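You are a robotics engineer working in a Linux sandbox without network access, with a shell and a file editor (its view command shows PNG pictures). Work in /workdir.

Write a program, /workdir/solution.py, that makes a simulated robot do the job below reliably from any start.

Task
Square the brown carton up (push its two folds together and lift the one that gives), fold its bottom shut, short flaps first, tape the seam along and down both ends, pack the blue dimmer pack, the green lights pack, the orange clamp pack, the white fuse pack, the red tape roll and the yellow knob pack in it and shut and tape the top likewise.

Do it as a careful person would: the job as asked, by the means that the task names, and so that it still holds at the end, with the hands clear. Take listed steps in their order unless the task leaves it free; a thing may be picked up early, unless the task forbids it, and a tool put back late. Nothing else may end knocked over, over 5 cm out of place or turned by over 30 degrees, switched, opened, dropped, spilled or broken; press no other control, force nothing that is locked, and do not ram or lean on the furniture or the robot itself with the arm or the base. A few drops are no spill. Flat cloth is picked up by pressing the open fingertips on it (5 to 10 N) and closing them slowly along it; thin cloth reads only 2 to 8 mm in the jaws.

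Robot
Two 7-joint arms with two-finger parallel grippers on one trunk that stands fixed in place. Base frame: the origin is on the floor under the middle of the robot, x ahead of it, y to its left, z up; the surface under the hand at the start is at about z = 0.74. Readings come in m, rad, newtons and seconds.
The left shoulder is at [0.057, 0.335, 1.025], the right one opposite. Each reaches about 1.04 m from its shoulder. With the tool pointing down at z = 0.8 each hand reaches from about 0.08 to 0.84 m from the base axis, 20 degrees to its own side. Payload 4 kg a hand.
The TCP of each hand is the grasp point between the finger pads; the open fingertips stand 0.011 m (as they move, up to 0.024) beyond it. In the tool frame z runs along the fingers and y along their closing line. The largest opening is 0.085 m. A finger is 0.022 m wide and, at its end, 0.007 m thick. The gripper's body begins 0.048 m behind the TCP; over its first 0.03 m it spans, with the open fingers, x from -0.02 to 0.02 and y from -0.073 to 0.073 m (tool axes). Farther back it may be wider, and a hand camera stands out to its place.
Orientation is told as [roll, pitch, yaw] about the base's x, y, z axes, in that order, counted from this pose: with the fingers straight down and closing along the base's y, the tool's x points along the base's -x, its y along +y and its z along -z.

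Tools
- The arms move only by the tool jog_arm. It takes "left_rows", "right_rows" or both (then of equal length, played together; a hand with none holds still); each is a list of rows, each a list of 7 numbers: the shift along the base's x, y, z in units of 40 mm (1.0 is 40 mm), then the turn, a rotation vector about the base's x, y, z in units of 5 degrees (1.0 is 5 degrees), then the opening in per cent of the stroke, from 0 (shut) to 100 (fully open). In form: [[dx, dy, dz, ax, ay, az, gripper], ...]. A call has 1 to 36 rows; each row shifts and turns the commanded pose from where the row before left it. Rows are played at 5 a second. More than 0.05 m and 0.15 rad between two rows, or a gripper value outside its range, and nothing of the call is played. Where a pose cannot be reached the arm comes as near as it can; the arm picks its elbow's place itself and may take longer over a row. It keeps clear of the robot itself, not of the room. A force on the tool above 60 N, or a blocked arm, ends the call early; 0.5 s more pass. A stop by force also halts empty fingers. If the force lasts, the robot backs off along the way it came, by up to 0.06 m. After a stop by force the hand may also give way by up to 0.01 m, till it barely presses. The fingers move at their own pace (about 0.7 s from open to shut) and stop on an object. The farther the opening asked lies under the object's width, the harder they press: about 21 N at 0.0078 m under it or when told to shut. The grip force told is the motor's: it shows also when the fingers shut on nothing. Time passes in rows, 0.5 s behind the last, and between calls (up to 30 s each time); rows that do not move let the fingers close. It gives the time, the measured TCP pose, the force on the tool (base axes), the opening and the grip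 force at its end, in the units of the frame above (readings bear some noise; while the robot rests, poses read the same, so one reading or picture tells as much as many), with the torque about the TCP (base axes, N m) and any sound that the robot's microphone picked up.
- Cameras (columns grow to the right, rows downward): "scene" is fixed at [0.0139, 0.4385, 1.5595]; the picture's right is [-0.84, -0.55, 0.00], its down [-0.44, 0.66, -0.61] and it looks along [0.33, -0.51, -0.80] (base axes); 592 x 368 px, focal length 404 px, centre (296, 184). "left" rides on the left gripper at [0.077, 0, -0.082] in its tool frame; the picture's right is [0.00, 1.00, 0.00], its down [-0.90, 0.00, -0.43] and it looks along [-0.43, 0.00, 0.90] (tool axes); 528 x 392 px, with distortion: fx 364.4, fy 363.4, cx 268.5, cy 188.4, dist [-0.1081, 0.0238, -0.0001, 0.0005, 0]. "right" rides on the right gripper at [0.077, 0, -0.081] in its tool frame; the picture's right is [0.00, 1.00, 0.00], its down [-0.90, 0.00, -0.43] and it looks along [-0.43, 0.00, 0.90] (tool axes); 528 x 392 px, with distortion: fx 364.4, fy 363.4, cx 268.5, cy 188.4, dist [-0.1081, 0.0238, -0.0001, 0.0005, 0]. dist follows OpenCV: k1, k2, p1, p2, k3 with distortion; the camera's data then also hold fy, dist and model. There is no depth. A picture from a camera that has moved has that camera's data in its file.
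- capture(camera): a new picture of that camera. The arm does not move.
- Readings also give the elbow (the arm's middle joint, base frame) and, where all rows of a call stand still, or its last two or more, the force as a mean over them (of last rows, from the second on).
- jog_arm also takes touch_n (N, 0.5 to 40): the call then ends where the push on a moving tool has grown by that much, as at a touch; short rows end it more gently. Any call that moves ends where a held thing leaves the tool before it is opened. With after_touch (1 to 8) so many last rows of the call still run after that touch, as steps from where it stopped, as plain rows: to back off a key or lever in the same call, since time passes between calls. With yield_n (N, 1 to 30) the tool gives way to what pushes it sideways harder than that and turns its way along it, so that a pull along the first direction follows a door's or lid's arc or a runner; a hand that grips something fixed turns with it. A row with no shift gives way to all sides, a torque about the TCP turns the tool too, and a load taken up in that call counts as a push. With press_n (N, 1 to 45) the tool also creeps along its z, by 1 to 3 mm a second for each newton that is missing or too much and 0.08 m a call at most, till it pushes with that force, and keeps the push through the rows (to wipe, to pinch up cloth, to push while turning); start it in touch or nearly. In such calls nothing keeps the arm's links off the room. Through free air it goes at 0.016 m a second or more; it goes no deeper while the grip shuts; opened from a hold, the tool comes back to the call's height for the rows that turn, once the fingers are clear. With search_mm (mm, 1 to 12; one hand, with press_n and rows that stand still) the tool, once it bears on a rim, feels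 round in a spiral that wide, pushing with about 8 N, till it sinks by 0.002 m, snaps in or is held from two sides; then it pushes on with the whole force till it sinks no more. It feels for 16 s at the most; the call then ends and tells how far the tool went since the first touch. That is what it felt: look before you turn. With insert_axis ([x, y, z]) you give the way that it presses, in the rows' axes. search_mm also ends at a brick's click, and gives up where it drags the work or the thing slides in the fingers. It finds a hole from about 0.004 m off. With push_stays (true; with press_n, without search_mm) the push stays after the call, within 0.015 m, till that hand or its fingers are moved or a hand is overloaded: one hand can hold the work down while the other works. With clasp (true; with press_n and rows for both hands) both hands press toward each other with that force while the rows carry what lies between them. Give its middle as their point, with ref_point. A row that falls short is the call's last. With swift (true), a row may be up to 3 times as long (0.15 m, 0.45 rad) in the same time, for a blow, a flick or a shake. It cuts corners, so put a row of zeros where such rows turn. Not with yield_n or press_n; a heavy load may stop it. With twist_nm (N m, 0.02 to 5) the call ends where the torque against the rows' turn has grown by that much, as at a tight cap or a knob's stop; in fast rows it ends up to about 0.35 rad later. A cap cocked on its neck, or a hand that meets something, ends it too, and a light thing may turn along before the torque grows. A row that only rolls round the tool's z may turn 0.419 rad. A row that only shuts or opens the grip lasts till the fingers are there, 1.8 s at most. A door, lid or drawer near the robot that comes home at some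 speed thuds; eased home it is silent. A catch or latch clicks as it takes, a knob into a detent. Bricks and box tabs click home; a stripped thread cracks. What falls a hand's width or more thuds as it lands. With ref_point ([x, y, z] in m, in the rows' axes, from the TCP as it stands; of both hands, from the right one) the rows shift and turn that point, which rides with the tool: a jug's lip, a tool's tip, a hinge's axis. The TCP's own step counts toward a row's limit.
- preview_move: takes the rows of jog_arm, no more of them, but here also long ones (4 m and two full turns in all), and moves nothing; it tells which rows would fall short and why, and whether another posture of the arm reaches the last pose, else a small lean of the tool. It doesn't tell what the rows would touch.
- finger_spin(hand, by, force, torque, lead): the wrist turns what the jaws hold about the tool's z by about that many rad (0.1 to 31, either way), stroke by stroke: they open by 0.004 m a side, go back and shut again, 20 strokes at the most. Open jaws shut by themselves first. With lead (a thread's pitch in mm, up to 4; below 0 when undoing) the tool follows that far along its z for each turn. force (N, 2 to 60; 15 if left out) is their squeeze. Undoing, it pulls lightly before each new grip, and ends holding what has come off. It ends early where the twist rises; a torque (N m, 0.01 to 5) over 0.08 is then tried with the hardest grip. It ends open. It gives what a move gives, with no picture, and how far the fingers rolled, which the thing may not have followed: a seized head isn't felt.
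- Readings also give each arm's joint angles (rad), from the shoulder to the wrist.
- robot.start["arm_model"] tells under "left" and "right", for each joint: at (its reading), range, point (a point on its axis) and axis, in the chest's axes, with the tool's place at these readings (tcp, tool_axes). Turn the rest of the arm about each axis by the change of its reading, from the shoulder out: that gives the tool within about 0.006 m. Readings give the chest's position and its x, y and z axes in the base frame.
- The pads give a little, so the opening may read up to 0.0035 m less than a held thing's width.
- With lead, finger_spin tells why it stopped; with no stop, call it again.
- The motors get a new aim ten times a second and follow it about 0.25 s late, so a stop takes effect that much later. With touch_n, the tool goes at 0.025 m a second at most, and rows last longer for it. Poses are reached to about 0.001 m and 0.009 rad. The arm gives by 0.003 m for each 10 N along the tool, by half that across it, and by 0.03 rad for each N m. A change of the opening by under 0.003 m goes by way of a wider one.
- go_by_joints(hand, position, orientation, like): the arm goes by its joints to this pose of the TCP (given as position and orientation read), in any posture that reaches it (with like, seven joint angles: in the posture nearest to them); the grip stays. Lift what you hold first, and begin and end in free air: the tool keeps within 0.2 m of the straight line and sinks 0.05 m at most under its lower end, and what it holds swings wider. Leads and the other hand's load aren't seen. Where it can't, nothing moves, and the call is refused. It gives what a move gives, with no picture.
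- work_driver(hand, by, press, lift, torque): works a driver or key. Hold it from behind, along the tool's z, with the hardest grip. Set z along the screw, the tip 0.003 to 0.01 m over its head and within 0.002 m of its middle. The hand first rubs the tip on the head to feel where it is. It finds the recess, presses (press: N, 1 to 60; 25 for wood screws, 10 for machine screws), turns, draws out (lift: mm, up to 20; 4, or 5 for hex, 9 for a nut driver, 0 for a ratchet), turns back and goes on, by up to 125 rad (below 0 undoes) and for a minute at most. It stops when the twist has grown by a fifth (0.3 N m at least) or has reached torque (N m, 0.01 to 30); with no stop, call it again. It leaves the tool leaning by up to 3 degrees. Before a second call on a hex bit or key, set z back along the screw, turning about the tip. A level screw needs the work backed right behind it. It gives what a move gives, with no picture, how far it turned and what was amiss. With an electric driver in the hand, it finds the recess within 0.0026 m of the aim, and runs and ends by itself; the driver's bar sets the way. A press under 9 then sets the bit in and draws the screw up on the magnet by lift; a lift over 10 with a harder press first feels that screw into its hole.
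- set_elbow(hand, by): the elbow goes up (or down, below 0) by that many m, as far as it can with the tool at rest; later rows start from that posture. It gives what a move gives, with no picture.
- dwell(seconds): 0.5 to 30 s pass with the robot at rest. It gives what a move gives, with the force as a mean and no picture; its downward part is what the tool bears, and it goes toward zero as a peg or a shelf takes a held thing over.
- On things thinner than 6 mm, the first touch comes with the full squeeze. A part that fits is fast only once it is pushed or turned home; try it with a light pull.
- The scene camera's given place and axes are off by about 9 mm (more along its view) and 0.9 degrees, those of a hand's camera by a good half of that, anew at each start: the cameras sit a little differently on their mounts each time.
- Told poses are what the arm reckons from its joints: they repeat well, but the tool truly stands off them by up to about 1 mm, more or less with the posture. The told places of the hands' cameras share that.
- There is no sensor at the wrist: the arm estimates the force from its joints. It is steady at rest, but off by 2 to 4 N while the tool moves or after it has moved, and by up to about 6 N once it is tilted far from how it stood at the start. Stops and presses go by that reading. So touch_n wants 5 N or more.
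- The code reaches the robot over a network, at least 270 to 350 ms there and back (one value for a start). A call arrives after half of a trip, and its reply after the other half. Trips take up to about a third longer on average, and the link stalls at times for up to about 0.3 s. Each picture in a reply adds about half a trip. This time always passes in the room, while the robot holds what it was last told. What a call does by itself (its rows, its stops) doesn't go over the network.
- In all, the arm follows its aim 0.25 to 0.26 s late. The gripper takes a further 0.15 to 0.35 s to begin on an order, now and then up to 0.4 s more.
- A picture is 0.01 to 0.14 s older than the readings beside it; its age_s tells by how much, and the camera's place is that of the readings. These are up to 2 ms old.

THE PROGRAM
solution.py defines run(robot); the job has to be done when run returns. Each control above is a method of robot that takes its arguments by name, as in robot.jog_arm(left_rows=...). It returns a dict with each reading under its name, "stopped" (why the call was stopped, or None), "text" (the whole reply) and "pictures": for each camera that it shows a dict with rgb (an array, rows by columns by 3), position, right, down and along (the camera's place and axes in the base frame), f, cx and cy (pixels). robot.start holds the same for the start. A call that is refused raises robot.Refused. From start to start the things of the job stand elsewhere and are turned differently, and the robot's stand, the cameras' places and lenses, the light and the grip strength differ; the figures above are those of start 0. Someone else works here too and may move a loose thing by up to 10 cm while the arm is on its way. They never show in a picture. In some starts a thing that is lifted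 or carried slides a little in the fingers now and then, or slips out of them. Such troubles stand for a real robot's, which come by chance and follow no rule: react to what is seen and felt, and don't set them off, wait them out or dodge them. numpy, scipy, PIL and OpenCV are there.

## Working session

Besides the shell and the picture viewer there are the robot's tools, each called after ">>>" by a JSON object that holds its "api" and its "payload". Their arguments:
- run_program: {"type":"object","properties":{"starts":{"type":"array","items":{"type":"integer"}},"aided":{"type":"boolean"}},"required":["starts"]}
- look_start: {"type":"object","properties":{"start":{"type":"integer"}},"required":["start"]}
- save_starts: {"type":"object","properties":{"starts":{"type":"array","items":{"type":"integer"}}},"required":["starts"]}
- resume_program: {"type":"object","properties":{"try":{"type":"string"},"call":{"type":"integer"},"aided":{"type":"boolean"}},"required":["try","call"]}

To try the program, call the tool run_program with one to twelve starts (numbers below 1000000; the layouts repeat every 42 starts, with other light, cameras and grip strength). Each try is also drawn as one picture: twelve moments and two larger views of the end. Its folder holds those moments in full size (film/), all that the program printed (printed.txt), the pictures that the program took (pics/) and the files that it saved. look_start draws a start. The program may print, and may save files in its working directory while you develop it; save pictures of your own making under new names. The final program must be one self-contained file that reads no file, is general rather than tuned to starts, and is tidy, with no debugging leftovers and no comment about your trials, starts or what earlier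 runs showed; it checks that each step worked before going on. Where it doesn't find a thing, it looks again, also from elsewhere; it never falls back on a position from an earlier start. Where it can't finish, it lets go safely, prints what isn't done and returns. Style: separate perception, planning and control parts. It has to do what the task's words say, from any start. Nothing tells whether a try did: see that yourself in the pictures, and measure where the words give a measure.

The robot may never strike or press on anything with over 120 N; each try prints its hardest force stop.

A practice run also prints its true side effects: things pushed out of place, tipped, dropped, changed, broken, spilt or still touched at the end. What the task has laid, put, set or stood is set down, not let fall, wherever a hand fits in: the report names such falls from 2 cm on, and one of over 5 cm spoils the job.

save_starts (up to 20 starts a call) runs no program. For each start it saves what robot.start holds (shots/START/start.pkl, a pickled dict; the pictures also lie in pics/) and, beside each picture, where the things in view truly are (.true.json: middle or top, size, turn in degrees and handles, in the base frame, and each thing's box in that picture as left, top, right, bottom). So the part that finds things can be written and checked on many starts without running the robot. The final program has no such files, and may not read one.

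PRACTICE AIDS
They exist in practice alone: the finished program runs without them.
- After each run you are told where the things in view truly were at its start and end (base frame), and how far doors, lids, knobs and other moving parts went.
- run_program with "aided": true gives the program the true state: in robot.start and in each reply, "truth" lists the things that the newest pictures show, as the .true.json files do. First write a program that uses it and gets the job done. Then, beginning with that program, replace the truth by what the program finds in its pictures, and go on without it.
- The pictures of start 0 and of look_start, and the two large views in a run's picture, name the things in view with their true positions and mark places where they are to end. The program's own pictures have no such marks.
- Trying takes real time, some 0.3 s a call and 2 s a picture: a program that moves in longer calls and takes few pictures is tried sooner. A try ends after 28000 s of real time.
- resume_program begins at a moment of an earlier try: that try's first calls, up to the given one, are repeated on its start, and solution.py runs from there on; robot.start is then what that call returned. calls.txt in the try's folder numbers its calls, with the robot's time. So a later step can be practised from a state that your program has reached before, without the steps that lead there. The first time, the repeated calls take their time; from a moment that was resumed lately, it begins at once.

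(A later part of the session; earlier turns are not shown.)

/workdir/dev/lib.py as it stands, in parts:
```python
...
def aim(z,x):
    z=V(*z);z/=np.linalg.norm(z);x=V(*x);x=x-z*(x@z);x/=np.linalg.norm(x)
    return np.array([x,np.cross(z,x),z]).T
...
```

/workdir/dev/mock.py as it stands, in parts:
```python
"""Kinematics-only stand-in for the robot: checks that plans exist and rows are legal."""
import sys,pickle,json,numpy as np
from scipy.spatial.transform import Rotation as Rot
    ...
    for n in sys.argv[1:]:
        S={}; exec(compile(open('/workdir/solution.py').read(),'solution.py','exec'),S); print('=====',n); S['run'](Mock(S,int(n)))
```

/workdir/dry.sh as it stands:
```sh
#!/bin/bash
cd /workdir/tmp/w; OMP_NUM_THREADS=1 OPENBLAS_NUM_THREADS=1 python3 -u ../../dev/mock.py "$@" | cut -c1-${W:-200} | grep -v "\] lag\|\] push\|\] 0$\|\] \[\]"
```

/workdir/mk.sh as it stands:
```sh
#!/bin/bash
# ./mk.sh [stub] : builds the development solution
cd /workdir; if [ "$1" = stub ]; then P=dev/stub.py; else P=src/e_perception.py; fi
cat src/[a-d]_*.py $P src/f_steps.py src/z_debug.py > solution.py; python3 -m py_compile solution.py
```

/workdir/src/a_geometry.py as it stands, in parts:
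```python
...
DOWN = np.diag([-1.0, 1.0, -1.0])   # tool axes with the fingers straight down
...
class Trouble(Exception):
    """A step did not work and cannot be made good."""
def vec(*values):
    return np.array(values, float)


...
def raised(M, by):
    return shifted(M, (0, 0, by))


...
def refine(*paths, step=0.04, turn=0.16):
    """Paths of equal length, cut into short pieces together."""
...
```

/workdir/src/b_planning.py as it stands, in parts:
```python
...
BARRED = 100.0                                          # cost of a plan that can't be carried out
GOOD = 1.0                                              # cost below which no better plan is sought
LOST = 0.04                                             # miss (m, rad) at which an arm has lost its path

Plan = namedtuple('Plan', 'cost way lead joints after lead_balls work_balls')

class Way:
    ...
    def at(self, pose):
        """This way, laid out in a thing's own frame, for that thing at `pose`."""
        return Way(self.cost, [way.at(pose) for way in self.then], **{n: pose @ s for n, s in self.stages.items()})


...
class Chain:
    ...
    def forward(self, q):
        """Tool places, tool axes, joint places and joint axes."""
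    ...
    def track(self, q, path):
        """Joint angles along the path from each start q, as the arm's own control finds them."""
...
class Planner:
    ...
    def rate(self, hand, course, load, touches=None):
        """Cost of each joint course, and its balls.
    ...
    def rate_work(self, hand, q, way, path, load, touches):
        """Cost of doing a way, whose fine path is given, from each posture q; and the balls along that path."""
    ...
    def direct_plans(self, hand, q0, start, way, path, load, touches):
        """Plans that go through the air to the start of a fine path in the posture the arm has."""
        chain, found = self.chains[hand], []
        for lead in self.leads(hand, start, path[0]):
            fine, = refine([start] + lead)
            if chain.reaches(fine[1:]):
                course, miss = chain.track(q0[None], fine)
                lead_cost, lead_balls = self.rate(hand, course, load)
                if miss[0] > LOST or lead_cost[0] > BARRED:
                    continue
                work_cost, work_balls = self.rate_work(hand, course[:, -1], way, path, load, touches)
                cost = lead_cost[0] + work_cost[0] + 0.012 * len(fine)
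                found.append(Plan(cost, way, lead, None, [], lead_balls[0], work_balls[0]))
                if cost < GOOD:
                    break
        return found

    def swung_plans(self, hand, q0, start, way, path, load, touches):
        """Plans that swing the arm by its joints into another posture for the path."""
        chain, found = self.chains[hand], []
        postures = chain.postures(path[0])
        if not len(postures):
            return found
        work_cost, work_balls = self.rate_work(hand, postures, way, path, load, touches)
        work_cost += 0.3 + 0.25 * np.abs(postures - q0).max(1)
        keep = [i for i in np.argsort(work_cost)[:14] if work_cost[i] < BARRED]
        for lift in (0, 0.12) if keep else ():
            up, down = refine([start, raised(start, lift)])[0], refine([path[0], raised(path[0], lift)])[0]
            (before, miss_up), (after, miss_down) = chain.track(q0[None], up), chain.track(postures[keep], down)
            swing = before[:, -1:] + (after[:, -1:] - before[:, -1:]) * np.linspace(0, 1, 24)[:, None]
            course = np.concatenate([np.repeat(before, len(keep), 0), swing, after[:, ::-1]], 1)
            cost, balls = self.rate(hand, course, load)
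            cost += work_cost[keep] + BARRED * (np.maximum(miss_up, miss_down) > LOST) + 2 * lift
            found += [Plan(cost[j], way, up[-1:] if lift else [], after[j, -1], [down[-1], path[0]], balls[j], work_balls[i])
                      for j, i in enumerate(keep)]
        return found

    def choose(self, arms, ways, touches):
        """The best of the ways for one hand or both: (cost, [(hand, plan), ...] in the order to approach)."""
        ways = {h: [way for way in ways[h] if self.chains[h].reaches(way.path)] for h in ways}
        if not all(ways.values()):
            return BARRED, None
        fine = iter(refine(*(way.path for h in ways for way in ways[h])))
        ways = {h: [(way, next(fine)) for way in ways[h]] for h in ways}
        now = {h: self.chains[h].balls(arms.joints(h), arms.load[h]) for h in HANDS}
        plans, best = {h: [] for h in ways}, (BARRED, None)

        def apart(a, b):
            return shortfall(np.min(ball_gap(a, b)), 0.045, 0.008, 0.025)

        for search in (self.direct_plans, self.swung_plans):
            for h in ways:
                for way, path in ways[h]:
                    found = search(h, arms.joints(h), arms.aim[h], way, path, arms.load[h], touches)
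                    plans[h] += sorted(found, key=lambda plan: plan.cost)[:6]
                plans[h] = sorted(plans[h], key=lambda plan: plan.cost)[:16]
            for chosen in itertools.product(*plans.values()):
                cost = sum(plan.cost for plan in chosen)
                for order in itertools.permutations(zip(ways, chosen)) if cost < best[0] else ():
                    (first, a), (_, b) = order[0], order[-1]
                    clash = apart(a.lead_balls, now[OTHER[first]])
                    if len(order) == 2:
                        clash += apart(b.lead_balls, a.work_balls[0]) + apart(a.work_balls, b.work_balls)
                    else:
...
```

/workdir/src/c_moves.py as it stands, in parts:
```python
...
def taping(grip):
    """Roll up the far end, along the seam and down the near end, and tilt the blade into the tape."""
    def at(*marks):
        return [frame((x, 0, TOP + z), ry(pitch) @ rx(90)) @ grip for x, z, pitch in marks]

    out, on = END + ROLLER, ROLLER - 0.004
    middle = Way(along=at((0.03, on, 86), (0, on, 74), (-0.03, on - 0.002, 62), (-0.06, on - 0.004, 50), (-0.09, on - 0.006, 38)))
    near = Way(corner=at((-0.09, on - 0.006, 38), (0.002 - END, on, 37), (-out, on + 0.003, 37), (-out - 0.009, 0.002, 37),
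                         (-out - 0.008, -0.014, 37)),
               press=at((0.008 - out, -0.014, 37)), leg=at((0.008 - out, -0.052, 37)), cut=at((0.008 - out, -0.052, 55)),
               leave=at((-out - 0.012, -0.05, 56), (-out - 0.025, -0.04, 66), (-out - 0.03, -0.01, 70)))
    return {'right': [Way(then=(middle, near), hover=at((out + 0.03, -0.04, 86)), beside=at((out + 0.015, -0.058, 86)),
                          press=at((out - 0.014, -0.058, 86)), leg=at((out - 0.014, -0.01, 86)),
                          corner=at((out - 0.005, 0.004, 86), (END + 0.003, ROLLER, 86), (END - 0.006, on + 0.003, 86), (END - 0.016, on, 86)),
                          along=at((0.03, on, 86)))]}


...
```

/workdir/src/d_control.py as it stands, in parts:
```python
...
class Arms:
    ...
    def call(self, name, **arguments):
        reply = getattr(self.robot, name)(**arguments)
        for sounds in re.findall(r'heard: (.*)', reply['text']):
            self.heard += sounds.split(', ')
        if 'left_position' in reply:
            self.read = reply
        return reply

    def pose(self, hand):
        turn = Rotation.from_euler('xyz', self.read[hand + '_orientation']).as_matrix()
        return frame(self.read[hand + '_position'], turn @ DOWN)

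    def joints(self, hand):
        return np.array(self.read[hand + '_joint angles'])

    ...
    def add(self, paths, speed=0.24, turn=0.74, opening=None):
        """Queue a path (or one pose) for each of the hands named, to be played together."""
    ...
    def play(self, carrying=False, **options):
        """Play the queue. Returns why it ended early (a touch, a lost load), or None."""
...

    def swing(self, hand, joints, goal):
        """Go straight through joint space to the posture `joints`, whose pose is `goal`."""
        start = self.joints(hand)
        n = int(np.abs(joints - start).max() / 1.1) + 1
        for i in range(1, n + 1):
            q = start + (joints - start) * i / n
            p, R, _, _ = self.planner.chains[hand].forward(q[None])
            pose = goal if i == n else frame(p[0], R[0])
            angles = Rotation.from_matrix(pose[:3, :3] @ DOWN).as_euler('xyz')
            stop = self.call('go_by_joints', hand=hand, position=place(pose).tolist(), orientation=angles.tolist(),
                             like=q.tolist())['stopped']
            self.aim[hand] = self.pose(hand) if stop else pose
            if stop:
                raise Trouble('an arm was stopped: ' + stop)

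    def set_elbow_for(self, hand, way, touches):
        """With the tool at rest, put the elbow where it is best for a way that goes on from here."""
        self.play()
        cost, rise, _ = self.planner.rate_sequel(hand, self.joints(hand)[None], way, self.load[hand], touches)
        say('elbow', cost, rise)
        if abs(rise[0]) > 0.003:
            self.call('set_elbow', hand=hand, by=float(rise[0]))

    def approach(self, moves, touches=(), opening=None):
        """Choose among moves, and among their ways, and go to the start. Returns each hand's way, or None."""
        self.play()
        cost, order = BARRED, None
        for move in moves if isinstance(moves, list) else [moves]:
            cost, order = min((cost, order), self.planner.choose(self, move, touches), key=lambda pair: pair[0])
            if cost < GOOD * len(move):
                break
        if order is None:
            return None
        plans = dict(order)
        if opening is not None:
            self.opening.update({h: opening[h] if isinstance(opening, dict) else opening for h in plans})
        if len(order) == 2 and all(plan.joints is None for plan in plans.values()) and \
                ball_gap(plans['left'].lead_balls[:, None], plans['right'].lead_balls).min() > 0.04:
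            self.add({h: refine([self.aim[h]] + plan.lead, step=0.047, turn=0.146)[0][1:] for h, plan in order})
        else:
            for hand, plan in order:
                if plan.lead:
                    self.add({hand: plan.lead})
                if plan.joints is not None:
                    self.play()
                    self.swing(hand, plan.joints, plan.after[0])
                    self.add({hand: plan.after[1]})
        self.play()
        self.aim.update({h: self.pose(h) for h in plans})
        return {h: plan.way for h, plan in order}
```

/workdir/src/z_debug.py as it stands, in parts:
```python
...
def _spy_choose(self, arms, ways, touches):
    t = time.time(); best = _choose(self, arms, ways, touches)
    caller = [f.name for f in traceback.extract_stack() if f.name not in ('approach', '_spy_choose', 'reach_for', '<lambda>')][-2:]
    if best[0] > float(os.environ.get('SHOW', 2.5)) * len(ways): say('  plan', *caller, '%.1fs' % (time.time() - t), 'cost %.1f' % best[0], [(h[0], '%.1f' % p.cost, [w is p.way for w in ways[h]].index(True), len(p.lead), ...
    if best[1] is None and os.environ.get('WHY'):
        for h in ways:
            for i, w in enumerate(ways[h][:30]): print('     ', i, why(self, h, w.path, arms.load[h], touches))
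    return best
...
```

```bash
cd /workdir; python3 - <<'E'
s=open('src/b_planning.py').read()
a=s.index("    def swung_plans("); b=s.index("    def choose(")
s=s[:a]+'''    def swung_plans(self, hand, q0, start, way, path, load, touches):
        """Plans that swing the arm by its joints into another posture for the path, if need be by a detour."""
        chain, found = self.chains[hand], []
        postures = chain.postures(path[0])
        if not len(postures):
            return found
        work_cost, work_balls = self.rate_work(hand, postures, way, path, load, touches)
        work_cost += 0.3 + 0.25 * np.abs(postures - q0).max(1)
        keep = np.array([i for i in np.argsort(work_cost)[:12] if work_cost[i] < BARRED], int)
        for lift, sink, detours in ((0, 0, 0), (0.1, 0, 0), (0.1, 0.1, 0), (0.05, 0.04, 8)) if len(keep) else ():
            up, down = refine([start, raised(start, lift)])[0], refine([path[0], raised(path[0], sink)])[0]
            (before, miss_up), (after, miss_down) = chain.track(q0[None], up), chain.track(postures[keep], down)
            i, after, miss_down = (np.repeat(a, max(detours, 1), 0) for a in (keep, after, miss_down))
            first, last = np.repeat(before[:, -1:], len(i), 0), after[:, -1:]
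            via = (first + last) / 2 + np.random.default_rng(0).normal(0, 0.45 * bool(detours), first.shape) * DETOUR
            swings = [a + (b - a) * np.linspace(0, 1, 12)[:, None] for a, b in ((first, via), (via, last))]
            course = np.concatenate([np.repeat(before, len(i), 0), *swings, after[:, ::-1]], 1)
            cost, balls = self.rate(hand, course, load)
            cost += work_cost[i] + BARRED * (np.maximum(miss_up, miss_down) > LOST) + lift + sink + 0.5 * bool(detours)
            found += [Plan(cost[j], way, up[-1:] if lift else [], [via[j, 0], last[j, 0]] if detours else [last[j, 0]],
                           down[-1], balls[j], work_balls[i[j]]) for j in np.argsort(cost)[:6]]
            if cost.min() < work_cost.min() + 0.4:
                break
        return found

'''+s[b:]
s=s.replace("LOST = 0.04 ","DETOUR = vec(1, 1, 0.5, 1, 0.5, 1, 0.5)                 # how far each joint may stray on a detour\nLOST = 0.04 ")
s=s.replace("Plan(cost, way, lead, None, [], lead_balls[0]","Plan(cost, way, lead, [], None, lead_balls[0]")
s=s.replace("Plan = namedtuple('Plan', 'cost way lead joints after lead_balls work_balls')","# How a hand gets to a way's start: through the poses `lead`, then by its joints through `postures` to the pose `entry`.\nPlan = namedtuple('Plan', 'cost way lead postures entry lead_balls work_balls')")
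s=s.replace("""                    plans[h] += sorted(found, key=lambda plan: plan.cost)[:6]
""","""                    plans[h] += [plan for plan in sorted(found, key=lambda plan: plan.cost)[:6] if plan.cost < BARRED]
""")
open('src/b_planning.py','w').write(s)
s=open('src/d_control.py').read()
a=s.index("    def swing("); b=s.index("    def set_elbow_for(")
s=s[:a]+'''    def swing(self, hand, postures):
        """Go straight through joint space to each of the postures."""
        self.play()
        for start, goal in zip([self.joints(hand)] + postures, postures):
            for q in np.linspace(start, goal, int(np.abs(goal - start).max() / 1.1) + 2)[1:]:
                p, R, _, _ = self.planner.chains[hand].forward(q[None])
                angles = Rotation.from_matrix(R[0] @ DOWN).as_euler('xyz')
                stop = self.call('go_by_joints', hand=hand, position=p[0].tolist(), orientation=angles.tolist(), like=q.tolist())['stopped']
                self.aim[hand] = self.pose(hand)
                if stop:
                    raise Trouble('an arm was stopped: ' + stop)

'''+s[b:]
s=s.replace("all(plan.joints is None for plan in plans.values())","not any(plan.postures for plan in plans.values())")
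s=s.replace("""                if plan.joints is not None:
                    self.play()
                    self.swing(hand, plan.joints, plan.after[0])
                    self.add({hand: plan.after[1]})
""","""                if plan.postures:
                    self.swing(hand, plan.postures)
                    self.add({hand: plan.way.path[0]})
""")
open('src/d_control.py','w').write(s)
s=open('src/b_planning.py').read()
s=s.replace(" to the pose `entry`.","." ).replace("postures entry lead_balls","postures lead_balls").replace("Plan(cost, way, lead, [], None, lead_balls[0]","Plan(cost, way, lead, [], lead_balls[0]").replace("                           down[-1], balls[j]","                           balls[j]")
open('src/b_planning.py','w').write(s)
s=open('src/c_moves.py').read()
s=s.replace("hover=at((out + 0.03, -0.04, 86)), beside=at((out + 0.015, -0.058, 86)),","hover=at((out + 0.015, 0.08, 68)),\n                          beside=at((out + 0.018, 0.03, 74), (out + 0.018, -0.015, 86), (out + 0.015, -0.058, 86)),")
open('src/c_moves.py','w').write(s)
s=open('src/z_debug.py').read()
s=s.replace("None if p.joints is None else p.joints.round(1).tolist()","len(p.postures)")
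open('src/z_debug.py','w').write(s)
E
./mk.sh stub; time ./dry.sh 19
```

```text
===== 19
[0 0s] STEP 0 find the things call 0
[7 11s] bench 0.0 0.0
[7 11s] STEP 1 square the carton up call 7
[9 17s]   spot lay_ready 0.0s [ 0.37  -0.125] 0 0.0 [0. 0.]
[20 49s]   plan find look 0.5s cost 100.0 []
[22 52s] STEP 2 stand it bottom up call 22
[22 52s]   spot station 4.9s [ 0.4   -0.095] 50 1.1 [1. 0. 0. 0. 0. 0. 0.]
[22 52s]   spot stand_up 3.3s [ 0.34  -0.145] 85 0.0 [0.6 0.1]
[42 95s] STEP 3 fold its bottom shut call 42
[62 151s] STEP 4 tape its bottom call 62
[85 200s] elbow [0.0227] [0.0227]
[87 211s] elbow [0.6647] [0.]
[107 255s]   plan tape check_tape 0.2s cost 5.5 [('l', '3.1', 5, 4, 0)]
[109 263s] STEP 5 turn it over call 109
[109 263s]   spot turn_over 2.3s [ 0.38  -0.095] -5 0.0 [0.2 0.4]
[109 263s]   plan turn_over carry 1.1s cost 5.4 [('l', '2.0', 0, 0, 1), ('r', '3.4', 2, 1, 1)]
[109 263s]   plan turn_over carry 1.3s cost 5.3 [('l', '2.3', 0, 1, 2), ('r', '3.0', 2, 1, 1)]
  MOCK left miss 0.024 margin 0.16
[126 308s]   spot station 4.3s [ 0.36  -0.145] 65 0.0 [0.2 0.  0.  0.  0.  0.  0. ]
[126 308s]   plan turn_over swing_to 1.3s cost 100.0 []
[134 325s] STEP 6 pack the blue dimmer pack call 134
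[144 344s] STEP 7 pack the green lights pack call 144
[154 362s] STEP 8 pack the orange clamp pack call 154
[164 382s] STEP 9 pack the white fuse pack call 164
[174 398s] STEP 10 pack the red tape roll call 174
[184 419s] STEP 11 pack the yellow knob pack call 184
[194 438s] STEP 12 fold its top shut call 194
[217 509s] STEP 13 tape its top call 217
[239 556s] elbow [0.0462] [0.0462]
[241 566s] elbow [0.018] [0.018]
  MOCK left miss 0.024 margin 0.41
[260 610s]   plan tape check_tape 0.0s cost 100.0 []
[265 621s] STEP 14 take the hands away call 265
[267 629s] DONE
real	0m43.945s
user	0m43.424s
sys	0m0.309s
```

```bash
cd /workdir; cp solution.py tmp/sol_mock.py; sed -i "s|open('/workdir/solution.py')|open(os.environ.get('SOL','/workdir/solution.py'))|; s|^import sys,pickle|import os,sys,pickle|" dev/mock.py
cat > dryall.sh <<'E'
#!/bin/bash
cd /workdir; cp solution.py tmp/sol_mock.py; mkdir -p tmp/dry; L=${@:-$(seq 0 41)}
for n in $L; do echo $n; done | SOL=/workdir/tmp/sol_mock.py nice xargs -P 2 -I{} sh -c './dry.sh {} > tmp/dry/{}.txt 2>&1'
E
chmod +x dryall.sh; (./dryall.sh > /dev/null 2>&1 &)
```

```text
(no output)
```

>>> {"api": "run_program", "payload": {"starts": [19,0,22,37,26,12], "aided": true}}

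```text
start 19: the program ran to its end; ended at 32 s after 19 calls; force stops 0; side effects: none; picture: runs/047_start19/film.png
truly, at the start (base frame, m): brown carton middle [0.37, -0.125, 0.742], turned -90.0 degrees; blue dimmer pack middle [0.49, 0.192, 0.771], turned -88.0 degrees; brown carton inside top [0.325, -0.125, 0.813], turned -90.0 degrees; green lights pack middle [0.49, 0.086, 0.771], turned -92.0 degrees; orange clamp pack middle [0.39, 0.192, 0.766], turned -93.0 degrees; white fuse pack middle [0.39, 0.086, 0.762], turned -86.0 degrees; red tape roll middle [0.292, 0.192, 0.76], turned -90.0 degrees; yellow knob pack middle [0.292, 0.086, 0.765], turned -94.0 degrees; carton leaflet middle [0.66, -0.195, 0.873], turned -90.0 degrees; brown carton back top flap middle [0.456, -0.265, 0.751], turned to 0.0 degrees (shut 90.0, open 0.0); brown carton back wall middle [0.37, -0.265, 0.751], turned to 178.0 degrees (shut 90.0, open 0.0); brown carton front top flap middle [0.456, -0.125, 0.742], turned to 0.0 degrees (shut 90.0, open 0.0); brown carton left top flap middle [0.452, -0.095, 0.748], turned to 0.0 degrees (shut 90.0, open 0.0); brown carton left wall middle [0.37, -0.095, 0.748], turned to 2.0 degrees (shut 90.0, open 0.0); goods board middle [0.39, 0.14, 0.745], turned -90.0 degrees; brown carton back bottom flap middle [0.284, -0.265, 0.751], turned to 0.0 degrees (shut 90.0, open 0.0)
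truly, at the end (base frame, m): blue dimmer pack middle [0.49, 0.192, 0.771], turned -88.0 degrees; brown carton inside top [0.325, -0.125, 0.813], turned -90.0 degrees; green lights pack middle [0.49, 0.086, 0.771], turned -92.0 degrees; orange clamp pack middle [0.39, 0.192, 0.766], turned -93.0 degrees; white fuse pack middle [0.39, 0.086, 0.762], turned -86.0 degrees; red tape roll middle [0.292, 0.192, 0.76], turned -90.0 degrees; yellow knob pack middle [0.292, 0.086, 0.765], turned -94.0 degrees; brown carton back wall middle [0.37, -0.265, 0.751], turned to 178.0 degrees (shut 90.0, open 0.0); brown carton back bottom flap middle [0.284, -0.265, 0.751], turned to 0.0 degrees (shut 90.0, open 0.0); blue tape gun middle [0.41, -0.525, 0.769], turned 0.0 degrees; brown carton left bottom flap middle [0.288, -0.095, 0.748], turned to 0.0 degrees (shut 90.0, open 0.0); brown carton back top flap middle [0.456, -0.265, 0.751], turned to 0.0 degrees (shut 90.0, open 0.0); brown carton left wall middle [0.37, -0.095, 0.748], turned to 2.0 degrees (shut 90.0, open 0.0); brown carton front bottom flap middle [0.284, -0.125, 0.742], turned to 0.0 degrees (shut 90.0, open 0.0); brown carton left top flap middle [0.452, -0.095, 0.748], turned to 0.0 degrees (shut 90.0, open 0.0); brown carton front top flap middle [0.456, -0.125, 0.742], turned to 0.0 degrees (shut 90.0, open 0.0)
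truly, parts that move: brown carton back top flap turns from 90 (shut) to 0 (open) degrees: 0 at the start, 0 to 0 on the way, 0 at the end; brown carton back wall turns from 90 (shut) to 0 (open) degrees: 178 at the start, 178 to 178 on the way, 178 at the end; brown carton front top flap turns from 90 (shut) to 0 (open) degrees: 0 at the start, 0 to 0 on the way, 0 at the end; brown carton left top flap turns from 90 (shut) to 0 (open) degrees: 0 at the start, 0 to 0 on the way, 0 at the end; brown carton left wall turns from 90 (shut) to 0 (open) degrees: 2 at the start, 2 to 2 on the way, 2 at the end; brown carton back bottom flap turns from 90 (shut) to 0 (open) degrees: 0 at the start, 0 to 0 on the way, 0 at the end; brown carton front bottom flap turns from 90 (shut) to 0 (open) degrees: 0 at the start, 0 to 0 on the way, 0 at the end; brown carton left bottom flap turns from 90 (shut) to 0 (open) degrees: 0 at the start, 0 to 0 on the way, 0 at the end

start 0: the program ran to its end; ended at 188 s after 75 calls; force stops 0; side effects: none; picture: runs/047_start0/film.png
truly, at the start (base frame, m): brown carton middle [0.379, -0.084, 0.742], turned -75.0 degrees; blue dimmer pack middle [0.465, 0.235, 0.771], turned -89.0 degrees; brown carton inside top [0.336, -0.095, 0.814], turned -75.0 degrees; green lights pack middle [0.464, 0.129, 0.771], turned -93.0 degrees; orange clamp pack middle [0.365, 0.237, 0.766], turned -94.0 degrees; white fuse pack middle [0.364, 0.131, 0.762], turned -87.0 degrees; red tape roll middle [0.267, 0.238, 0.76], turned -91.0 degrees; yellow knob pack middle [0.266, 0.132, 0.765], turned -95.0 degrees; carton leaflet middle [0.656, -0.15, 0.873], turned -91.0 degrees; brown carton back top flap middle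 [0.499, -0.196, 0.751], turned to -0.1 degrees (shut 90.0, open 0.0); brown carton back wall middle [0.416, -0.219, 0.751], turned to 178.0 degrees (shut 90.0, open 0.0); goods board middle [0.365, 0.185, 0.745], turned -91.0 degrees; brown carton front top flap middle [0.463, -0.061, 0.742], turned to 0.0 degrees (shut 90.0, open 0.0); brown carton back bottom flap middle [0.333, -0.241, 0.751], turned to 0.0 degrees (shut 90.0, open 0.0); brown carton left top flap middle [0.451, -0.033, 0.748], turned to 0.0 degrees (shut 90.0, open 0.0); brown carton left wall middle [0.371, -0.055, 0.748], turned to 2.0 degrees (shut 90.0, open 0.0)
truly, at the end (base frame, m): brown carton middle [0.428, -0.099, 0.861], turned -133.0 degrees; blue dimmer pack middle [0.465, 0.235, 0.771], turned -89.0 degrees; brown carton inside top [0.48, -0.148, 0.906], turned -133.0 degrees; green lights pack middle [0.464, 0.129, 0.771], turned -93.0 degrees; orange clamp pack middle [0.365, 0.237, 0.766], turned -94.0 degrees; white fuse pack middle [0.364, 0.131, 0.762], turned -87.0 degrees; red tape roll middle [0.267, 0.238, 0.76], turned -91.0 degrees; yellow knob pack middle [0.266, 0.132, 0.765], turned -95.0 degrees; brown carton front bottom flap middle [0.428, -0.1, 0.948], turned to 0.5 degrees (shut 90.0, open 0.0); brown carton back bottom flap middle [0.49, -0.229, 0.948], turned to 0.0 degrees (shut 90.0, open 0.0); brown carton left bottom flap middle [0.529, -0.09, 0.944], turned to 0.0 degrees (shut 90.0, open 0.0); brown carton right bottom flap middle [0.389, -0.238, 0.944], turned to -0.0 degrees (shut 90.0, open 0.0); brown carton left wall middle [0.529, -0.09, 0.861], turned to 68.1 degrees (shut 90.0, open 0.0); brown carton back wall middle [0.49, -0.229, 0.861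], turned to 111.9 degrees (shut 90.0, open 0.0); brown carton right wall middle [0.389, -0.238, 0.861], turned to 68.1 degrees (shut 90.0, open 0.0); brown carton front top flap middle [0.428, -0.1, 0.775], turned to 0.7 degrees (shut 90.0, open 0.0)
truly, parts that move: brown carton back top flap turns from 90 (shut) to 0 (open) degrees: -0.1 at the start, -0.4 to 1.2 on the way, 1.2 at the end; brown carton back wall turns from 90 (shut) to 0 (open) degrees: 178 at the start, 44.9 to 178 on the way, 111.9 at the end; brown carton front top flap turns from 90 (shut) to 0 (open) degrees: 0 at the start, 0 to 0.7 on the way, 0.7 at the end; brown carton back bottom flap turns from 90 (shut) to 0 (open) degrees: 0 at the start, 0 to 0 on the way, 0 at the end; brown carton left top flap turns from 90 (shut) to 0 (open) degrees: 0 at the start, 0 to 2.3 on the way, 2 at the end; brown carton left wall turns from 90 (shut) to 0 (open) degrees: 2 at the start, 2 to 135.1 on the way, 68.1 at the end; brown carton front bottom flap turns from 90 (shut) to 0 (open) degrees: -0 at the start, -1 to 0.5 on the way, 0.5 at the end; brown carton left bottom flap turns from 90 (shut) to 0 (open) degrees: 0 at the start, 0 to 0 on the way, 0 at the end

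start 22: the program ran to its end; ended at 343 s after 132 calls; force stops 0; side effects: none; picture: runs/047_start22/film.png
truly, at the start (base frame, m): blue dimmer pack middle [0.49, 0.042, 0.771], turned -88.0 degrees; brown carton inside top [0.305, -0.284, 0.813], turned -80.0 degrees; green lights pack middle [0.49, -0.064, 0.771], turned -92.0 degrees; orange clamp pack middle [0.39, 0.042, 0.766], turned -93.0 degrees; white fuse pack middle [0.39, -0.064, 0.762], turned -86.0 degrees; red tape roll middle [0.292, 0.042, 0.76], turned -90.0 degrees; yellow knob pack middle [0.292, -0.064, 0.765], turned -94.0 degrees; blue tape gun middle [0.409, -0.671, 0.769], turned -14.0 degrees; brown carton right top flap middle [0.458, -0.43, 0.744], turned to -0.0 degrees (shut 90.0, open 0.0); brown carton right wall middle [0.377, -0.444, 0.744], turned to 2.0 degrees (shut 90.0, open 0.0); brown carton back top flap middle [0.457, -0.399, 0.751], turned to 0.0 degrees (shut 90.0, open 0.0); brown carton back wall middle [0.372, -0.414, 0.751], turned to 178.0 degrees (shut 90.0, open 0.0); goods board middle [0.39, -0.01, 0.745], turned -90.0 degrees; blue t-shirt middle [0.653, 0.233, 0.788], its own corners (two of the hem, then the upper outer ends) [[0.644, 0.327, 0.748], [0.672, 0.223, 0.746], [0.523, 0.313, 0.756], [0.712, 0.302, 0.745]], the middle of its top edge [0.62, 0.122, 0.748], 12% lying open; grey laundry basket middle [0.63, 0.225, 0.785], turned 180.0 degrees; brown carton back bottom flap middle [0.287, -0.429, 0.751], turned to 0.0 degrees (shut 90.0, open 0.0)
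truly, at the end (base frame, m): brown carton middle [0.437, -0.344, 0.861], turned -121.0 degrees; blue dimmer pack middle [0.49, 0.042, 0.771], turned -88.0 degrees; brown carton inside top [0.499, -0.381, 0.906], turned -121.0 degrees; green lights pack middle [0.49, -0.064, 0.771], turned -92.0 degrees; orange clamp pack middle [0.39, 0.042, 0.766], turned -93.0 degrees; white fuse pack middle [0.39, -0.064, 0.762], turned -86.0 degrees; red tape roll middle [0.292, 0.042, 0.76], turned -90.0 degrees; yellow knob pack middle [0.292, -0.064, 0.765], turned -94.0 degrees; brown carton right bottom flap middle [0.43, -0.486, 0.944], turned to 1.4 degrees (shut 90.0, open 0.0); brown carton front bottom flap middle [0.437, -0.344, 0.948], turned to -0.0 degrees (shut 90.0, open 0.0); brown carton back bottom flap middle [0.526, -0.456, 0.948], turned to 1.4 degrees (shut 90.0, open 0.0); brown carton right wall middle [0.43, -0.487, 0.861], turned to 69.0 degrees (shut 90.0, open 0.0); brown carton left bottom flap middle [0.535, -0.313, 0.944], turned to -0.2 degrees (shut 90.0, open 0.0); brown carton back wall middle [0.527, -0.456, 0.861], turned to 111.0 degrees (shut 90.0, open 0.0); brown carton right top flap middle [0.429, -0.487, 0.779], turned to 0.0 degrees (shut 90.0, open 0.0); brown carton left wall middle [0.535, -0.313, 0.861], turned to 69.0 degrees (shut 90.0, open 0.0)
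truly, parts that move: brown carton right top flap turns from 90 (shut) to 0 (open) degrees: -0 at the start, -0 to -0 on the way, 0 at the end; brown carton right wall turns from 90 (shut) to 0 (open) degrees: 2 at the start, 2 to 135.1 on the way, 69 at the end; brown carton back top flap turns from 90 (shut) to 0 (open) degrees: 0 at the start, 0 to 1.2 on the way, 1.2 at the end; brown carton back wall turns from 90 (shut) to 0 (open) degrees: 178 at the start, 44.9 to 178 on the way, 111 at the end; brown carton back bottom flap turns from 90 (shut) to 0 (open) degrees: 0 at the start, 0 to 2 on the way, 1.4 at the end; brown carton front top flap turns from 90 (shut) to 0 (open) degrees: 0 at the start, -0.9 to 2.5 on the way, 1.3 at the end; brown carton left wall turns from 90 (shut) to 0 (open) degrees: 2 at the start, 2 to 135.1 on the way, 69 at the end; brown carton front bottom flap turns from 90 (shut) to 0 (open) degrees: 0 at the start, -0.2 to 0.5 on the way, -0 at the end

start 37: the program ran to its end; ended at 16 s after 15 calls; force stops 0; side effects: none; picture: runs/047_start37/film.png
truly, at the start (base frame, m): brown carton middle [0.473, -0.278, 0.742], turned -91.0 degrees; blue dimmer pack middle [0.54, 0.042, 0.771], turned -88.0 degrees; brown carton inside top [0.429, -0.277, 0.813], turned -91.0 degrees; green lights pack middle [0.54, -0.064, 0.771], turned -92.0 degrees; orange clamp pack middle [0.44, 0.042, 0.766], turned -93.0 degrees; white fuse pack middle [0.44, -0.064, 0.762], turned -86.0 degrees; red tape roll middle [0.342, 0.042, 0.76], turned -90.0 degrees; yellow knob pack middle [0.342, -0.064, 0.765], turned -94.0 degrees; brown carton back wall middle [0.47, -0.418, 0.751], turned to 178.0 degrees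 (shut 90.0, open 0.0); brown carton back bottom flap middle [0.384, -0.416, 0.751], turned to 0.0 degrees (shut 90.0, open 0.0); brown carton back top flap middle [0.556, -0.42, 0.751], turned to 0.0 degrees (shut 90.0, open 0.0); goods board middle [0.44, -0.01, 0.745], turned -90.0 degrees; carton leaflet middle [0.71, -0.345, 0.873], turned -90.0 degrees; brown carton left wall middle [0.474, -0.248, 0.748], turned to 2.0 degrees (shut 90.0, open 0.0); brown carton front bottom flap middle [0.387, -0.276, 0.742], turned to 0.0 degrees (shut 90.0, open 0.0); brown carton front top flap middle [0.56, -0.28, 0.742], turned to 0.0 degrees (shut 90.0, open 0.0)
truly, at the end (base frame, m): brown carton middle [0.473, -0.278, 0.742], turned -91.0 degrees; blue dimmer pack middle [0.54, 0.042, 0.771], turned -88.0 degrees; brown carton inside top [0.429, -0.277, 0.813], turned -91.0 degrees; green lights pack middle [0.54, -0.064, 0.771], turned -92.0 degrees; orange clamp pack middle [0.44, 0.042, 0.766], turned -93.0 degrees; white fuse pack middle [0.44, -0.064, 0.762], turned -86.0 degrees; red tape roll middle [0.342, 0.042, 0.76], turned -90.0 degrees; yellow knob pack middle [0.342, -0.064, 0.765], turned -94.0 degrees; carton leaflet middle [0.71, -0.345, 0.873], turned -90.0 degrees; brown carton back top flap middle [0.556, -0.42, 0.751], turned to 0.0 degrees (shut 90.0, open 0.0); brown carton back wall middle [0.47, -0.418, 0.751], turned to 178.0 degrees (shut 90.0, open 0.0); brown carton front top flap middle [0.56, -0.28, 0.742], turned to 0.0 degrees (shut 90.0, open 0.0); goods board middle [0.44, -0.01, 0.745], turned -90.0 degrees; brown carton left top flap middle [0.557, -0.25, 0.748], turned to 0.0 degrees (shut 90.0, open 0.0); brown carton left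 wall middle [0.474, -0.248, 0.748], turned to 2.0 degrees (shut 90.0, open 0.0); brown carton back bottom flap middle [0.384, -0.416, 0.751], turned to 0.0 degrees (shut 90.0, open 0.0)
truly, parts that move: brown carton back wall turns from 90 (shut) to 0 (open) degrees: 178 at the start, 178 to 178 on the way, 178 at the end; brown carton back bottom flap turns from 90 (shut) to 0 (open) degrees: 0 at the start, 0 to 0 on the way, 0 at the end; brown carton back top flap turns from 90 (shut) to 0 (open) degrees: 0 at the start, 0 to 0 on the way, 0 at the end; brown carton left wall turns from 90 (shut) to 0 (open) degrees: 2 at the start, 2 to 2 on the way, 2 at the end; brown carton front bottom flap turns from 90 (shut) to 0 (open) degrees: 0 at the start, 0 to 0 on the way, 0 at the end; brown carton front top flap turns from 90 (shut) to 0 (open) degrees: 0 at the start, 0 to 0 on the way, 0 at the end; brown carton left bottom flap turns from 90 (shut) to 0 (open) degrees: 0 at the start, 0 to 0 on the way, 0 at the end; brown carton left top flap turns from 90 (shut) to 0 (open) degrees: 0 at the start, 0 to 0 on the way, 0 at the end

start 26: the program ran to its end; ended at 356 s after 145 calls; force stops 0; side effects: none; picture: runs/047_start26/film.png
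truly, at the start (base frame, m): brown carton middle [0.479, -0.07, 0.742], turned -69.0 degrees; blue dimmer pack middle [0.59, 0.242, 0.771], turned -88.0 degrees; brown carton inside top [0.438, -0.086, 0.813], turned -69.0 degrees; green lights pack middle [0.59, 0.136, 0.771], turned -92.0 degrees; orange clamp pack middle [0.49, 0.242, 0.766], turned -93.0 degrees; white fuse pack middle [0.49, 0.136, 0.762], turned -86.0 degrees; red tape roll middle [0.392, 0.242, 0.76], turned -90.0 degrees; yellow knob pack middle [0.392, 0.136, 0.765], turned -94.0 degrees; goods board middle [0.49, 0.19, 0.745], turned -90.0 degrees; brown carton back wall middle [0.528, -0.202, 0.751], turned to 178.0 degrees (shut 90.0, open 0.0); brown carton back top flap middle [0.609, -0.171, 0.751], turned to 0.0 degrees (shut 90.0, open 0.0); brown carton back bottom flap middle [0.448, -0.232, 0.751], turned to 0.0 degrees (shut 90.0, open 0.0); brown carton left wall middle [0.469, -0.042, 0.748], turned to 2.0 degrees (shut 90.0, open 0.0); brown carton front top flap middle [0.56, -0.04, 0.742], turned to 0.0 degrees (shut 90.0, open 0.0); brown carton left top flap middle [0.546, -0.013, 0.748], turned to 0.0 degrees (shut 90.0, open 0.0); brown carton front bottom flap middle [0.399, -0.101, 0.742], turned to 0.0 degrees (shut 90.0, open 0.0)
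truly, at the end (base frame, m): brown carton middle [0.457, -0.104, 0.861], turned -139.0 degrees; blue dimmer pack middle [0.59, 0.242, 0.771], turned -88.0 degrees; green lights pack middle [0.59, 0.136, 0.771], turned -92.0 degrees; orange clamp pack middle [0.49, 0.242, 0.766], turned -93.0 degrees; white fuse pack middle [0.49, 0.136, 0.762], turned -86.0 degrees; red tape roll middle [0.392, 0.242, 0.76], turned -90.0 degrees; yellow knob pack middle [0.392, 0.136, 0.765], turned -94.0 degrees; brown carton right bottom flap middle [0.423, -0.229, 0.944], turned to 1.4 degrees (shut 90.0, open 0.0); brown carton right wall middle [0.422, -0.23, 0.861], turned to 84.3 degrees (shut 90.0, open 0.0); blue tape gun middle [0.509, -0.453, 0.769], turned 6.0 degrees; brown carton front bottom flap middle [0.457, -0.104, 0.948], turned to -0.2 degrees (shut 90.0, open 0.0); brown carton right top flap middle [0.422, -0.229, 0.779], turned to -0.0 degrees (shut 90.0, open 0.0)
truly, parts that move: brown carton back wall turns from 90 (shut) to 0 (open) degrees: 178 at the start, 45 to 178 on the way, 95.7 at the end; brown carton back top flap turns from 90 (shut) to 0 (open) degrees: 0 at the start, -0.1 to 0.1 on the way, 0.1 at the end; brown carton back bottom flap turns from 90 (shut) to 0 (open) degrees: 0 at the start, 0 to 1.1 on the way, 1.1 at the end; brown carton left wall turns from 90 (shut) to 0 (open) degrees: 2 at the start, 2 to 135.1 on the way, 84.3 at the end; brown carton front top flap turns from 90 (shut) to 0 (open) degrees: 0 at the start, 0 to 0.6 on the way, 0.6 at the end; brown carton left top flap turns from 90 (shut) to 0 (open) degrees: 0 at the start, 0 to 0 on the way, 0 at the end; brown carton front bottom flap turns from 90 (shut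) to 0 (open) degrees: 0 at the start, -0.2 to 0.1 on the way, -0.2 at the end; brown carton left bottom flap turns from 90 (shut) to 0 (open) degrees: 0 at the start, 0 to 0 on the way, 0 at the end

start 12: the program ran to its end; ended at 12 s after 12 calls; force stops 0; side effects: none; picture: runs/047_start12/film.png
truly, at the start (base frame, m): brown carton middle [0.507, -0.161, 0.742], turned -68.0 degrees; blue dimmer pack middle [0.64, 0.19, 0.771], turned -87.0 degrees; brown carton inside top [0.466, -0.177, 0.813], turned -68.0 degrees; green lights pack middle [0.642, 0.084, 0.771], turned -91.0 degrees; orange clamp pack middle [0.54, 0.188, 0.766], turned -92.0 degrees; white fuse pack middle [0.542, 0.082, 0.762], turned -85.0 degrees; red tape roll middle [0.442, 0.186, 0.76], turned -89.0 degrees; yellow knob pack middle [0.444, 0.08, 0.765], turned -93.0 degrees; brown carton back bottom flap middle [0.479, -0.323, 0.751], turned to 0.0 degrees (shut 90.0, open 0.0); brown carton back wall middle [0.559, -0.29, 0.751], turned to 178.0 degrees (shut 90.0, open 0.0); goods board middle [0.541, 0.136, 0.745], turned -89.0 degrees; brown carton front bottom flap middle [0.427, -0.193, 0.742], turned to 0.0 degrees (shut 90.0, open 0.0); brown carton left bottom flap middle [0.419, -0.163, 0.748], turned to 0.0 degrees (shut 90.0, open 0.0); brown carton left wall middle [0.496, -0.133, 0.748], turned to 2.0 degrees (shut 90.0, open 0.0); brown carton back top flap middle [0.639, -0.258, 0.751], turned to 0.0 degrees (shut 90.0, open 0.0); brown carton front top flap middle [0.587, -0.129, 0.742], turned to 0.0 degrees (shut 90.0, open 0.0)
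truly, at the end (base frame, m): brown carton middle [0.507, -0.161, 0.742], turned -68.0 degrees; blue dimmer pack middle [0.64, 0.19, 0.771], turned -87.0 degrees; brown carton inside top [0.466, -0.177, 0.813], turned -68.0 degrees; green lights pack middle [0.642, 0.084, 0.771], turned -91.0 degrees; orange clamp pack middle [0.54, 0.188, 0.766], turned -92.0 degrees; white fuse pack middle [0.542, 0.082, 0.762], turned -85.0 degrees; red tape roll middle [0.442, 0.186, 0.76], turned -89.0 degrees; yellow knob pack middle [0.444, 0.08, 0.765], turned -93.0 degrees; brown carton back bottom flap middle [0.479, -0.323, 0.751], turned to 0.0 degrees (shut 90.0, open 0.0); brown carton back wall middle [0.559, -0.29, 0.751], turned to 178.0 degrees (shut 90.0, open 0.0); goods board middle [0.541, 0.136, 0.745], turned -89.0 degrees; blue tape gun middle [0.56, -0.524, 0.769], turned 0.0 degrees; brown carton back top flap middle [0.639, -0.258, 0.751], turned to 0.0 degrees (shut 90.0, open 0.0); brown carton left top flap middle [0.573, -0.102, 0.748], turned to 0.0 degrees (shut 90.0, open 0.0); brown carton left wall middle [0.496, -0.133, 0.748], turned to 2.0 degrees (shut 90.0, open 0.0); brown carton front top flap middle [0.587, -0.129, 0.742], turned to 0.0 degrees (shut 90.0, open 0.0)
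truly, parts that move: brown carton back bottom flap turns from 90 (shut) to 0 (open) degrees: 0 at the start, 0 to 0 on the way, 0 at the end; brown carton back wall turns from 90 (shut) to 0 (open) degrees: 178 at the start, 178 to 178 on the way, 178 at the end; brown carton front bottom flap turns from 90 (shut) to 0 (open) degrees: 0 at the start, 0 to 0 on the way, 0 at the end; brown carton left bottom flap turns from 90 (shut) to 0 (open) degrees: 0 at the start, 0 to 0 on the way, 0 at the end; brown carton left wall turns from 90 (shut) to 0 (open) degrees: 2 at the start, 2 to 2 on the way, 2 at the end; brown carton back top flap turns from 90 (shut) to 0 (open) degrees: 0 at the start, 0 to 0 on the way, 0 at the end; brown carton front top flap turns from 90 (shut) to 0 (open) degrees: 0 at the start, 0 to 0 on the way, 0 at the end; brown carton left top flap turns from 90 (shut) to 0 (open) degrees: 0 at the start, 0 to 0 on the way, 0 at the end
```

```bash
cd /workdir; for n in 19 37 12; do echo == $n; tail -4 runs/047_start$n/out.txt | cut -c1-220; done; echo == 0; cut -c1-170 runs/047_start0/out.txt | tail -42; echo == 26; grep -v "F\[" runs/047_start26/out.txt | cut -c1-170 | tail -14
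```

```text
== 19
[13 24s] find FLAT NOT SEEN
[16 27s] find FLAT NOT SEEN
[19 30s] find FLAT NOT SEEN
[19 30s] FAILED (Trouble('the carton is not to be seen as it should be'), ['square_up', 'lay_ready', 'find'])
== 37
[0 0s] STEP 0 find the things call 0
[15 14s] FAILED (Trouble('the things on the table are not all to be seen'), ['survey'])
== 12
[0 0s] STEP 0 find the things call 0
[12 10s] FAILED (Trouble('the things on the table are not all to be seen'), ['survey'])
== 0
[0 0s] STEP 0 find the things call 0
[7 10s] bench 0.0 0.05
[7 10s] STEP 1 square the carton up call 7
[9 17s] find FLAT [ 0.379 -0.084  0.74 ] 15 off [0. 0. 0.] 0 
[9 17s]   spot lay_ready 0.1s [ 0.35  -0.095] 0 0.0 [0.6 0. ]
[9 17s]   plan square_up lay_ready 0.1s cost 100.0 []
[12 26s] pressed L F[-2.  4. 13.] e[-0. -1.  7.] w85.6 R F[-0.  0. -1.] e[-0.  0.  0.] w85.1
[15 35s] find FLAT [ 0.354 -0.094  0.74 ] 4 off [4. 1. 0.] 4 
[15 35s]   spot lay_ready 0.0s [ 0.354 -0.094] 4 0.0 [0.3 0. ]
[22 50s] down L F[0. 0. 4.] e[-0. -1.  0.] w60.5 R F[ 0.  1. -0.] e[ 0. -0. -0.] w85.1
[23 53s] push L F[-1. 34. 12.] e[-2. 19. -0.] w62.4 R F[  0. -25.   5.] e[  8. -26.  -2.] w85.6
[24 56s] open L F[-1. 17.  5.] e[-1.  7.  0.] w61.1 R F[  2. -11.   2.] e[ 3. -6.  2.] w85.6
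[24 56s] push 14.512459589496238
  [25] TEXT ['stopped in row 3 (left hand): the held thing left the tool; the commanded pose is now the measured one']
[29 74s] find LYING [ 0.365 -0.218  0.814] 95 off [  4. -15.   0.] 1 lw=86
[29 74s] STEP 2 stand it bottom up call 29
[29 74s]   spot station 4.6s [ 0.4  -0.07] 50 0.6 [1.3 0.  0.  0.  0.  0.  0. ]
[29 74s]   spot stand_up 3.4s [ 0.34 -0.12] 85 0.0 [0.6 0.2]
[38 110s] clasped L F[-2. 10.  1.] e[-1.  5. -1.] w61.1 R F[  1. -10.  -2.] e[ 2. -7. -0.] w60.8
[39 115s] landed L F[ 0. 16.  6.] e[2. 6. 1.] w62.1 R F[ -0. -15.   6.] e[-0. -5.  1.] w62.1
  [40] TEXT ['stopped in row 3 (left hand): the held thing left the tool; the commanded pose is now the measured one']
[45 126s] find TUBE [ 0.178 -0.107  0.86 ] 85 off [-142.   13.    0.] 0 lw=89
  [46] TEXT ["left hand out of reach, approached as far as the arm can: row 6 (row 6: the arm would meet the robot's body; short by 0.01 m and 0.052 rad)"]
[47 129s] find TUBE [ 0.178 -0.107  0.86 ] 85 off [0. 0. 0.] 0 lw=89
[54 146s] pinched L F[ 1.  0. -0.] e[0. 0. 0.] w85.1 R F[-1.  0. -0.] e[ 0. -1.  1.] w3.5
[58 156s] find TUBE [ 0.368 -0.102  0.86 ] 50 off [-32. -32.   0.] 0 lw=63
[62 163s] pinched L F[-0. -1. -1.] e[-0. -0.  0.] w85.1 R F[-1.  1. -0.] e[0. 0. 0.] w3.5
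[66 171s] find TUBE [ 0.359 -0.068  0.86 ] 47 off [-41.   2.   0.] -3 lw=68
[71 180s] pinched L F[-0.  0.  0.] e[0. 0. 0.] w85.1 R F[-1.  1. -0.] e[ 0. -0. -1.] w3.5
[75 187s] find TUBE [ 0.361 -0.073  0.86 ] 47 off [-39.  -3.   0.] -3 lw=68
[75 187s] FAILED (Trouble('the carton does not come to where it can be shut'), ['stand_up', 'swing_to'])
== 26
[128 298s] lag 0.0 0.011899687284778856
[130 304s] []
[131 308s] []
[134 315s] in hand [-0.196   0.0335 -0.0042] tau 39.0 y 0.0504 0.0329
[139 328s] find BOTTOM_TAPED [ 0.405 -0.055  0.86 ] 41 off [ 0. -2.  0.] 1 lw=84
[143 338s] STEP 5 turn it over call 143
[143 338s]   spot turn_over 2.6s [ 0.48  -0.045] -5 0.0 [0.2 0.4]
[143 338s]   plan turn_over carry 1.4s cost 100.0 []
[143 338s]   plan turn_over carry 1.4s cost 100.0 []
[143 338s]   plan turn_over carry 1.6s cost 100.0 []
[145 356s]   plan turn_over carry 1.6s cost 100.0 []
[145 356s]   plan turn_over carry 1.7s cost 100.0 []
[145 356s]   plan turn_over carry 1.6s cost 100.0 []
[145 356s] FAILED (Trouble('the arms find no way to do it'), ['turn_over', 'carry', 'reach_for', 'approach'])
```

```bash
cd /workdir; for n in $(seq 0 41); do [ -f tmp/dry/$n.txt ] && echo $n $(tail -1 tmp/dry/$n.txt | cut -c1-150); done
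```

```text
0 [267 626s] DONE
1 [252 601s] DONE
2 [281 650s] DONE
3 [294 674s] DONE
4 [253 582s] FAILED (Trouble('the arms find no way to do it'), ['<lambda>', 'tape', 'approach'])
5 [249 576s] FAILED (Trouble('the arms find no way to do it'), ['<lambda>', 'tape', 'approach'])
6 [276 634s] DONE
7 [277 650s] DONE
8 [290 683s] DONE
9 [273 624s] DONE
10 [212 487s] FAILED (Trouble('the arms find no way to do it'), ['<lambda>', 'fold', 'approach'])
11 [237 554s] FAILED (Trouble('the arms find no way to do it'), ['<lambda>', 'tape', 'approach'])
12 [287 643s] DONE
13 [235 547s] FAILED (Trouble('the arms find no way to do it'), ['<lambda>', 'tape', 'approach'])
14 [209 485s] FAILED (Trouble('the arms find no way to do it'), ['<lambda>', 'fold', 'approach'])
15 [292 661s] DONE
16 [217 494s] FAILED (Trouble('the arms find no way to do it'), ['<lambda>', 'fold', 'approach'])
17 [287 657s] DONE
18 [299 678s] DONE
19 [267 629s] DONE
20 [293 669s] DONE
21 [203 464s] FAILED (Trouble('the arms find no way to do it'), ['<lambda>', 'fold', 'approach'])
22 [282 654s] DONE
23 [280 649s] DONE
24 [277 654s] DONE
25 [233 534s] FAILED (Trouble('the arms find no way to do it'), ['<lambda>', 'tape', 'approach'])
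26 [297 676s] DONE
27 [278 642s] DONE
28 [242 575s] FAILED (Trouble('the arms find no way to do it'), ['<lambda>', 'tape', 'approach'])
29 [292 661s] DONE
30 [280 665s] DONE
31 [108 263s] FAILED (Trouble('there is no room on the table that the arms reach'), ['turn_over', '_spy_easiest', 'easiest'])
32 [201 463s] FAILED (Trouble('the arms find no way to do it'), ['<lambda>', 'fold', 'approach'])
33 [275 642s] DONE
34 [281 653s] DONE
35 [33 74s] FAILED (Trouble('there is no room on the table that the arms reach'), ['stand_up', 'station', '_spy_easiest', 'easiest'])
36 [280 639s] DONE
37 [267 613s] DONE
38 [257 600s] FAILED (Trouble('the arms find no way to do it'), ['<lambda>', 'tape', 'approach'])
39 [135 337s] FAILED (Trouble('the arms find no way to do it'), ['<lambda>', 'pack', 'reach_for', 'approach'])
40 [277 644s] DONE
41 [268 613s] DONE
```

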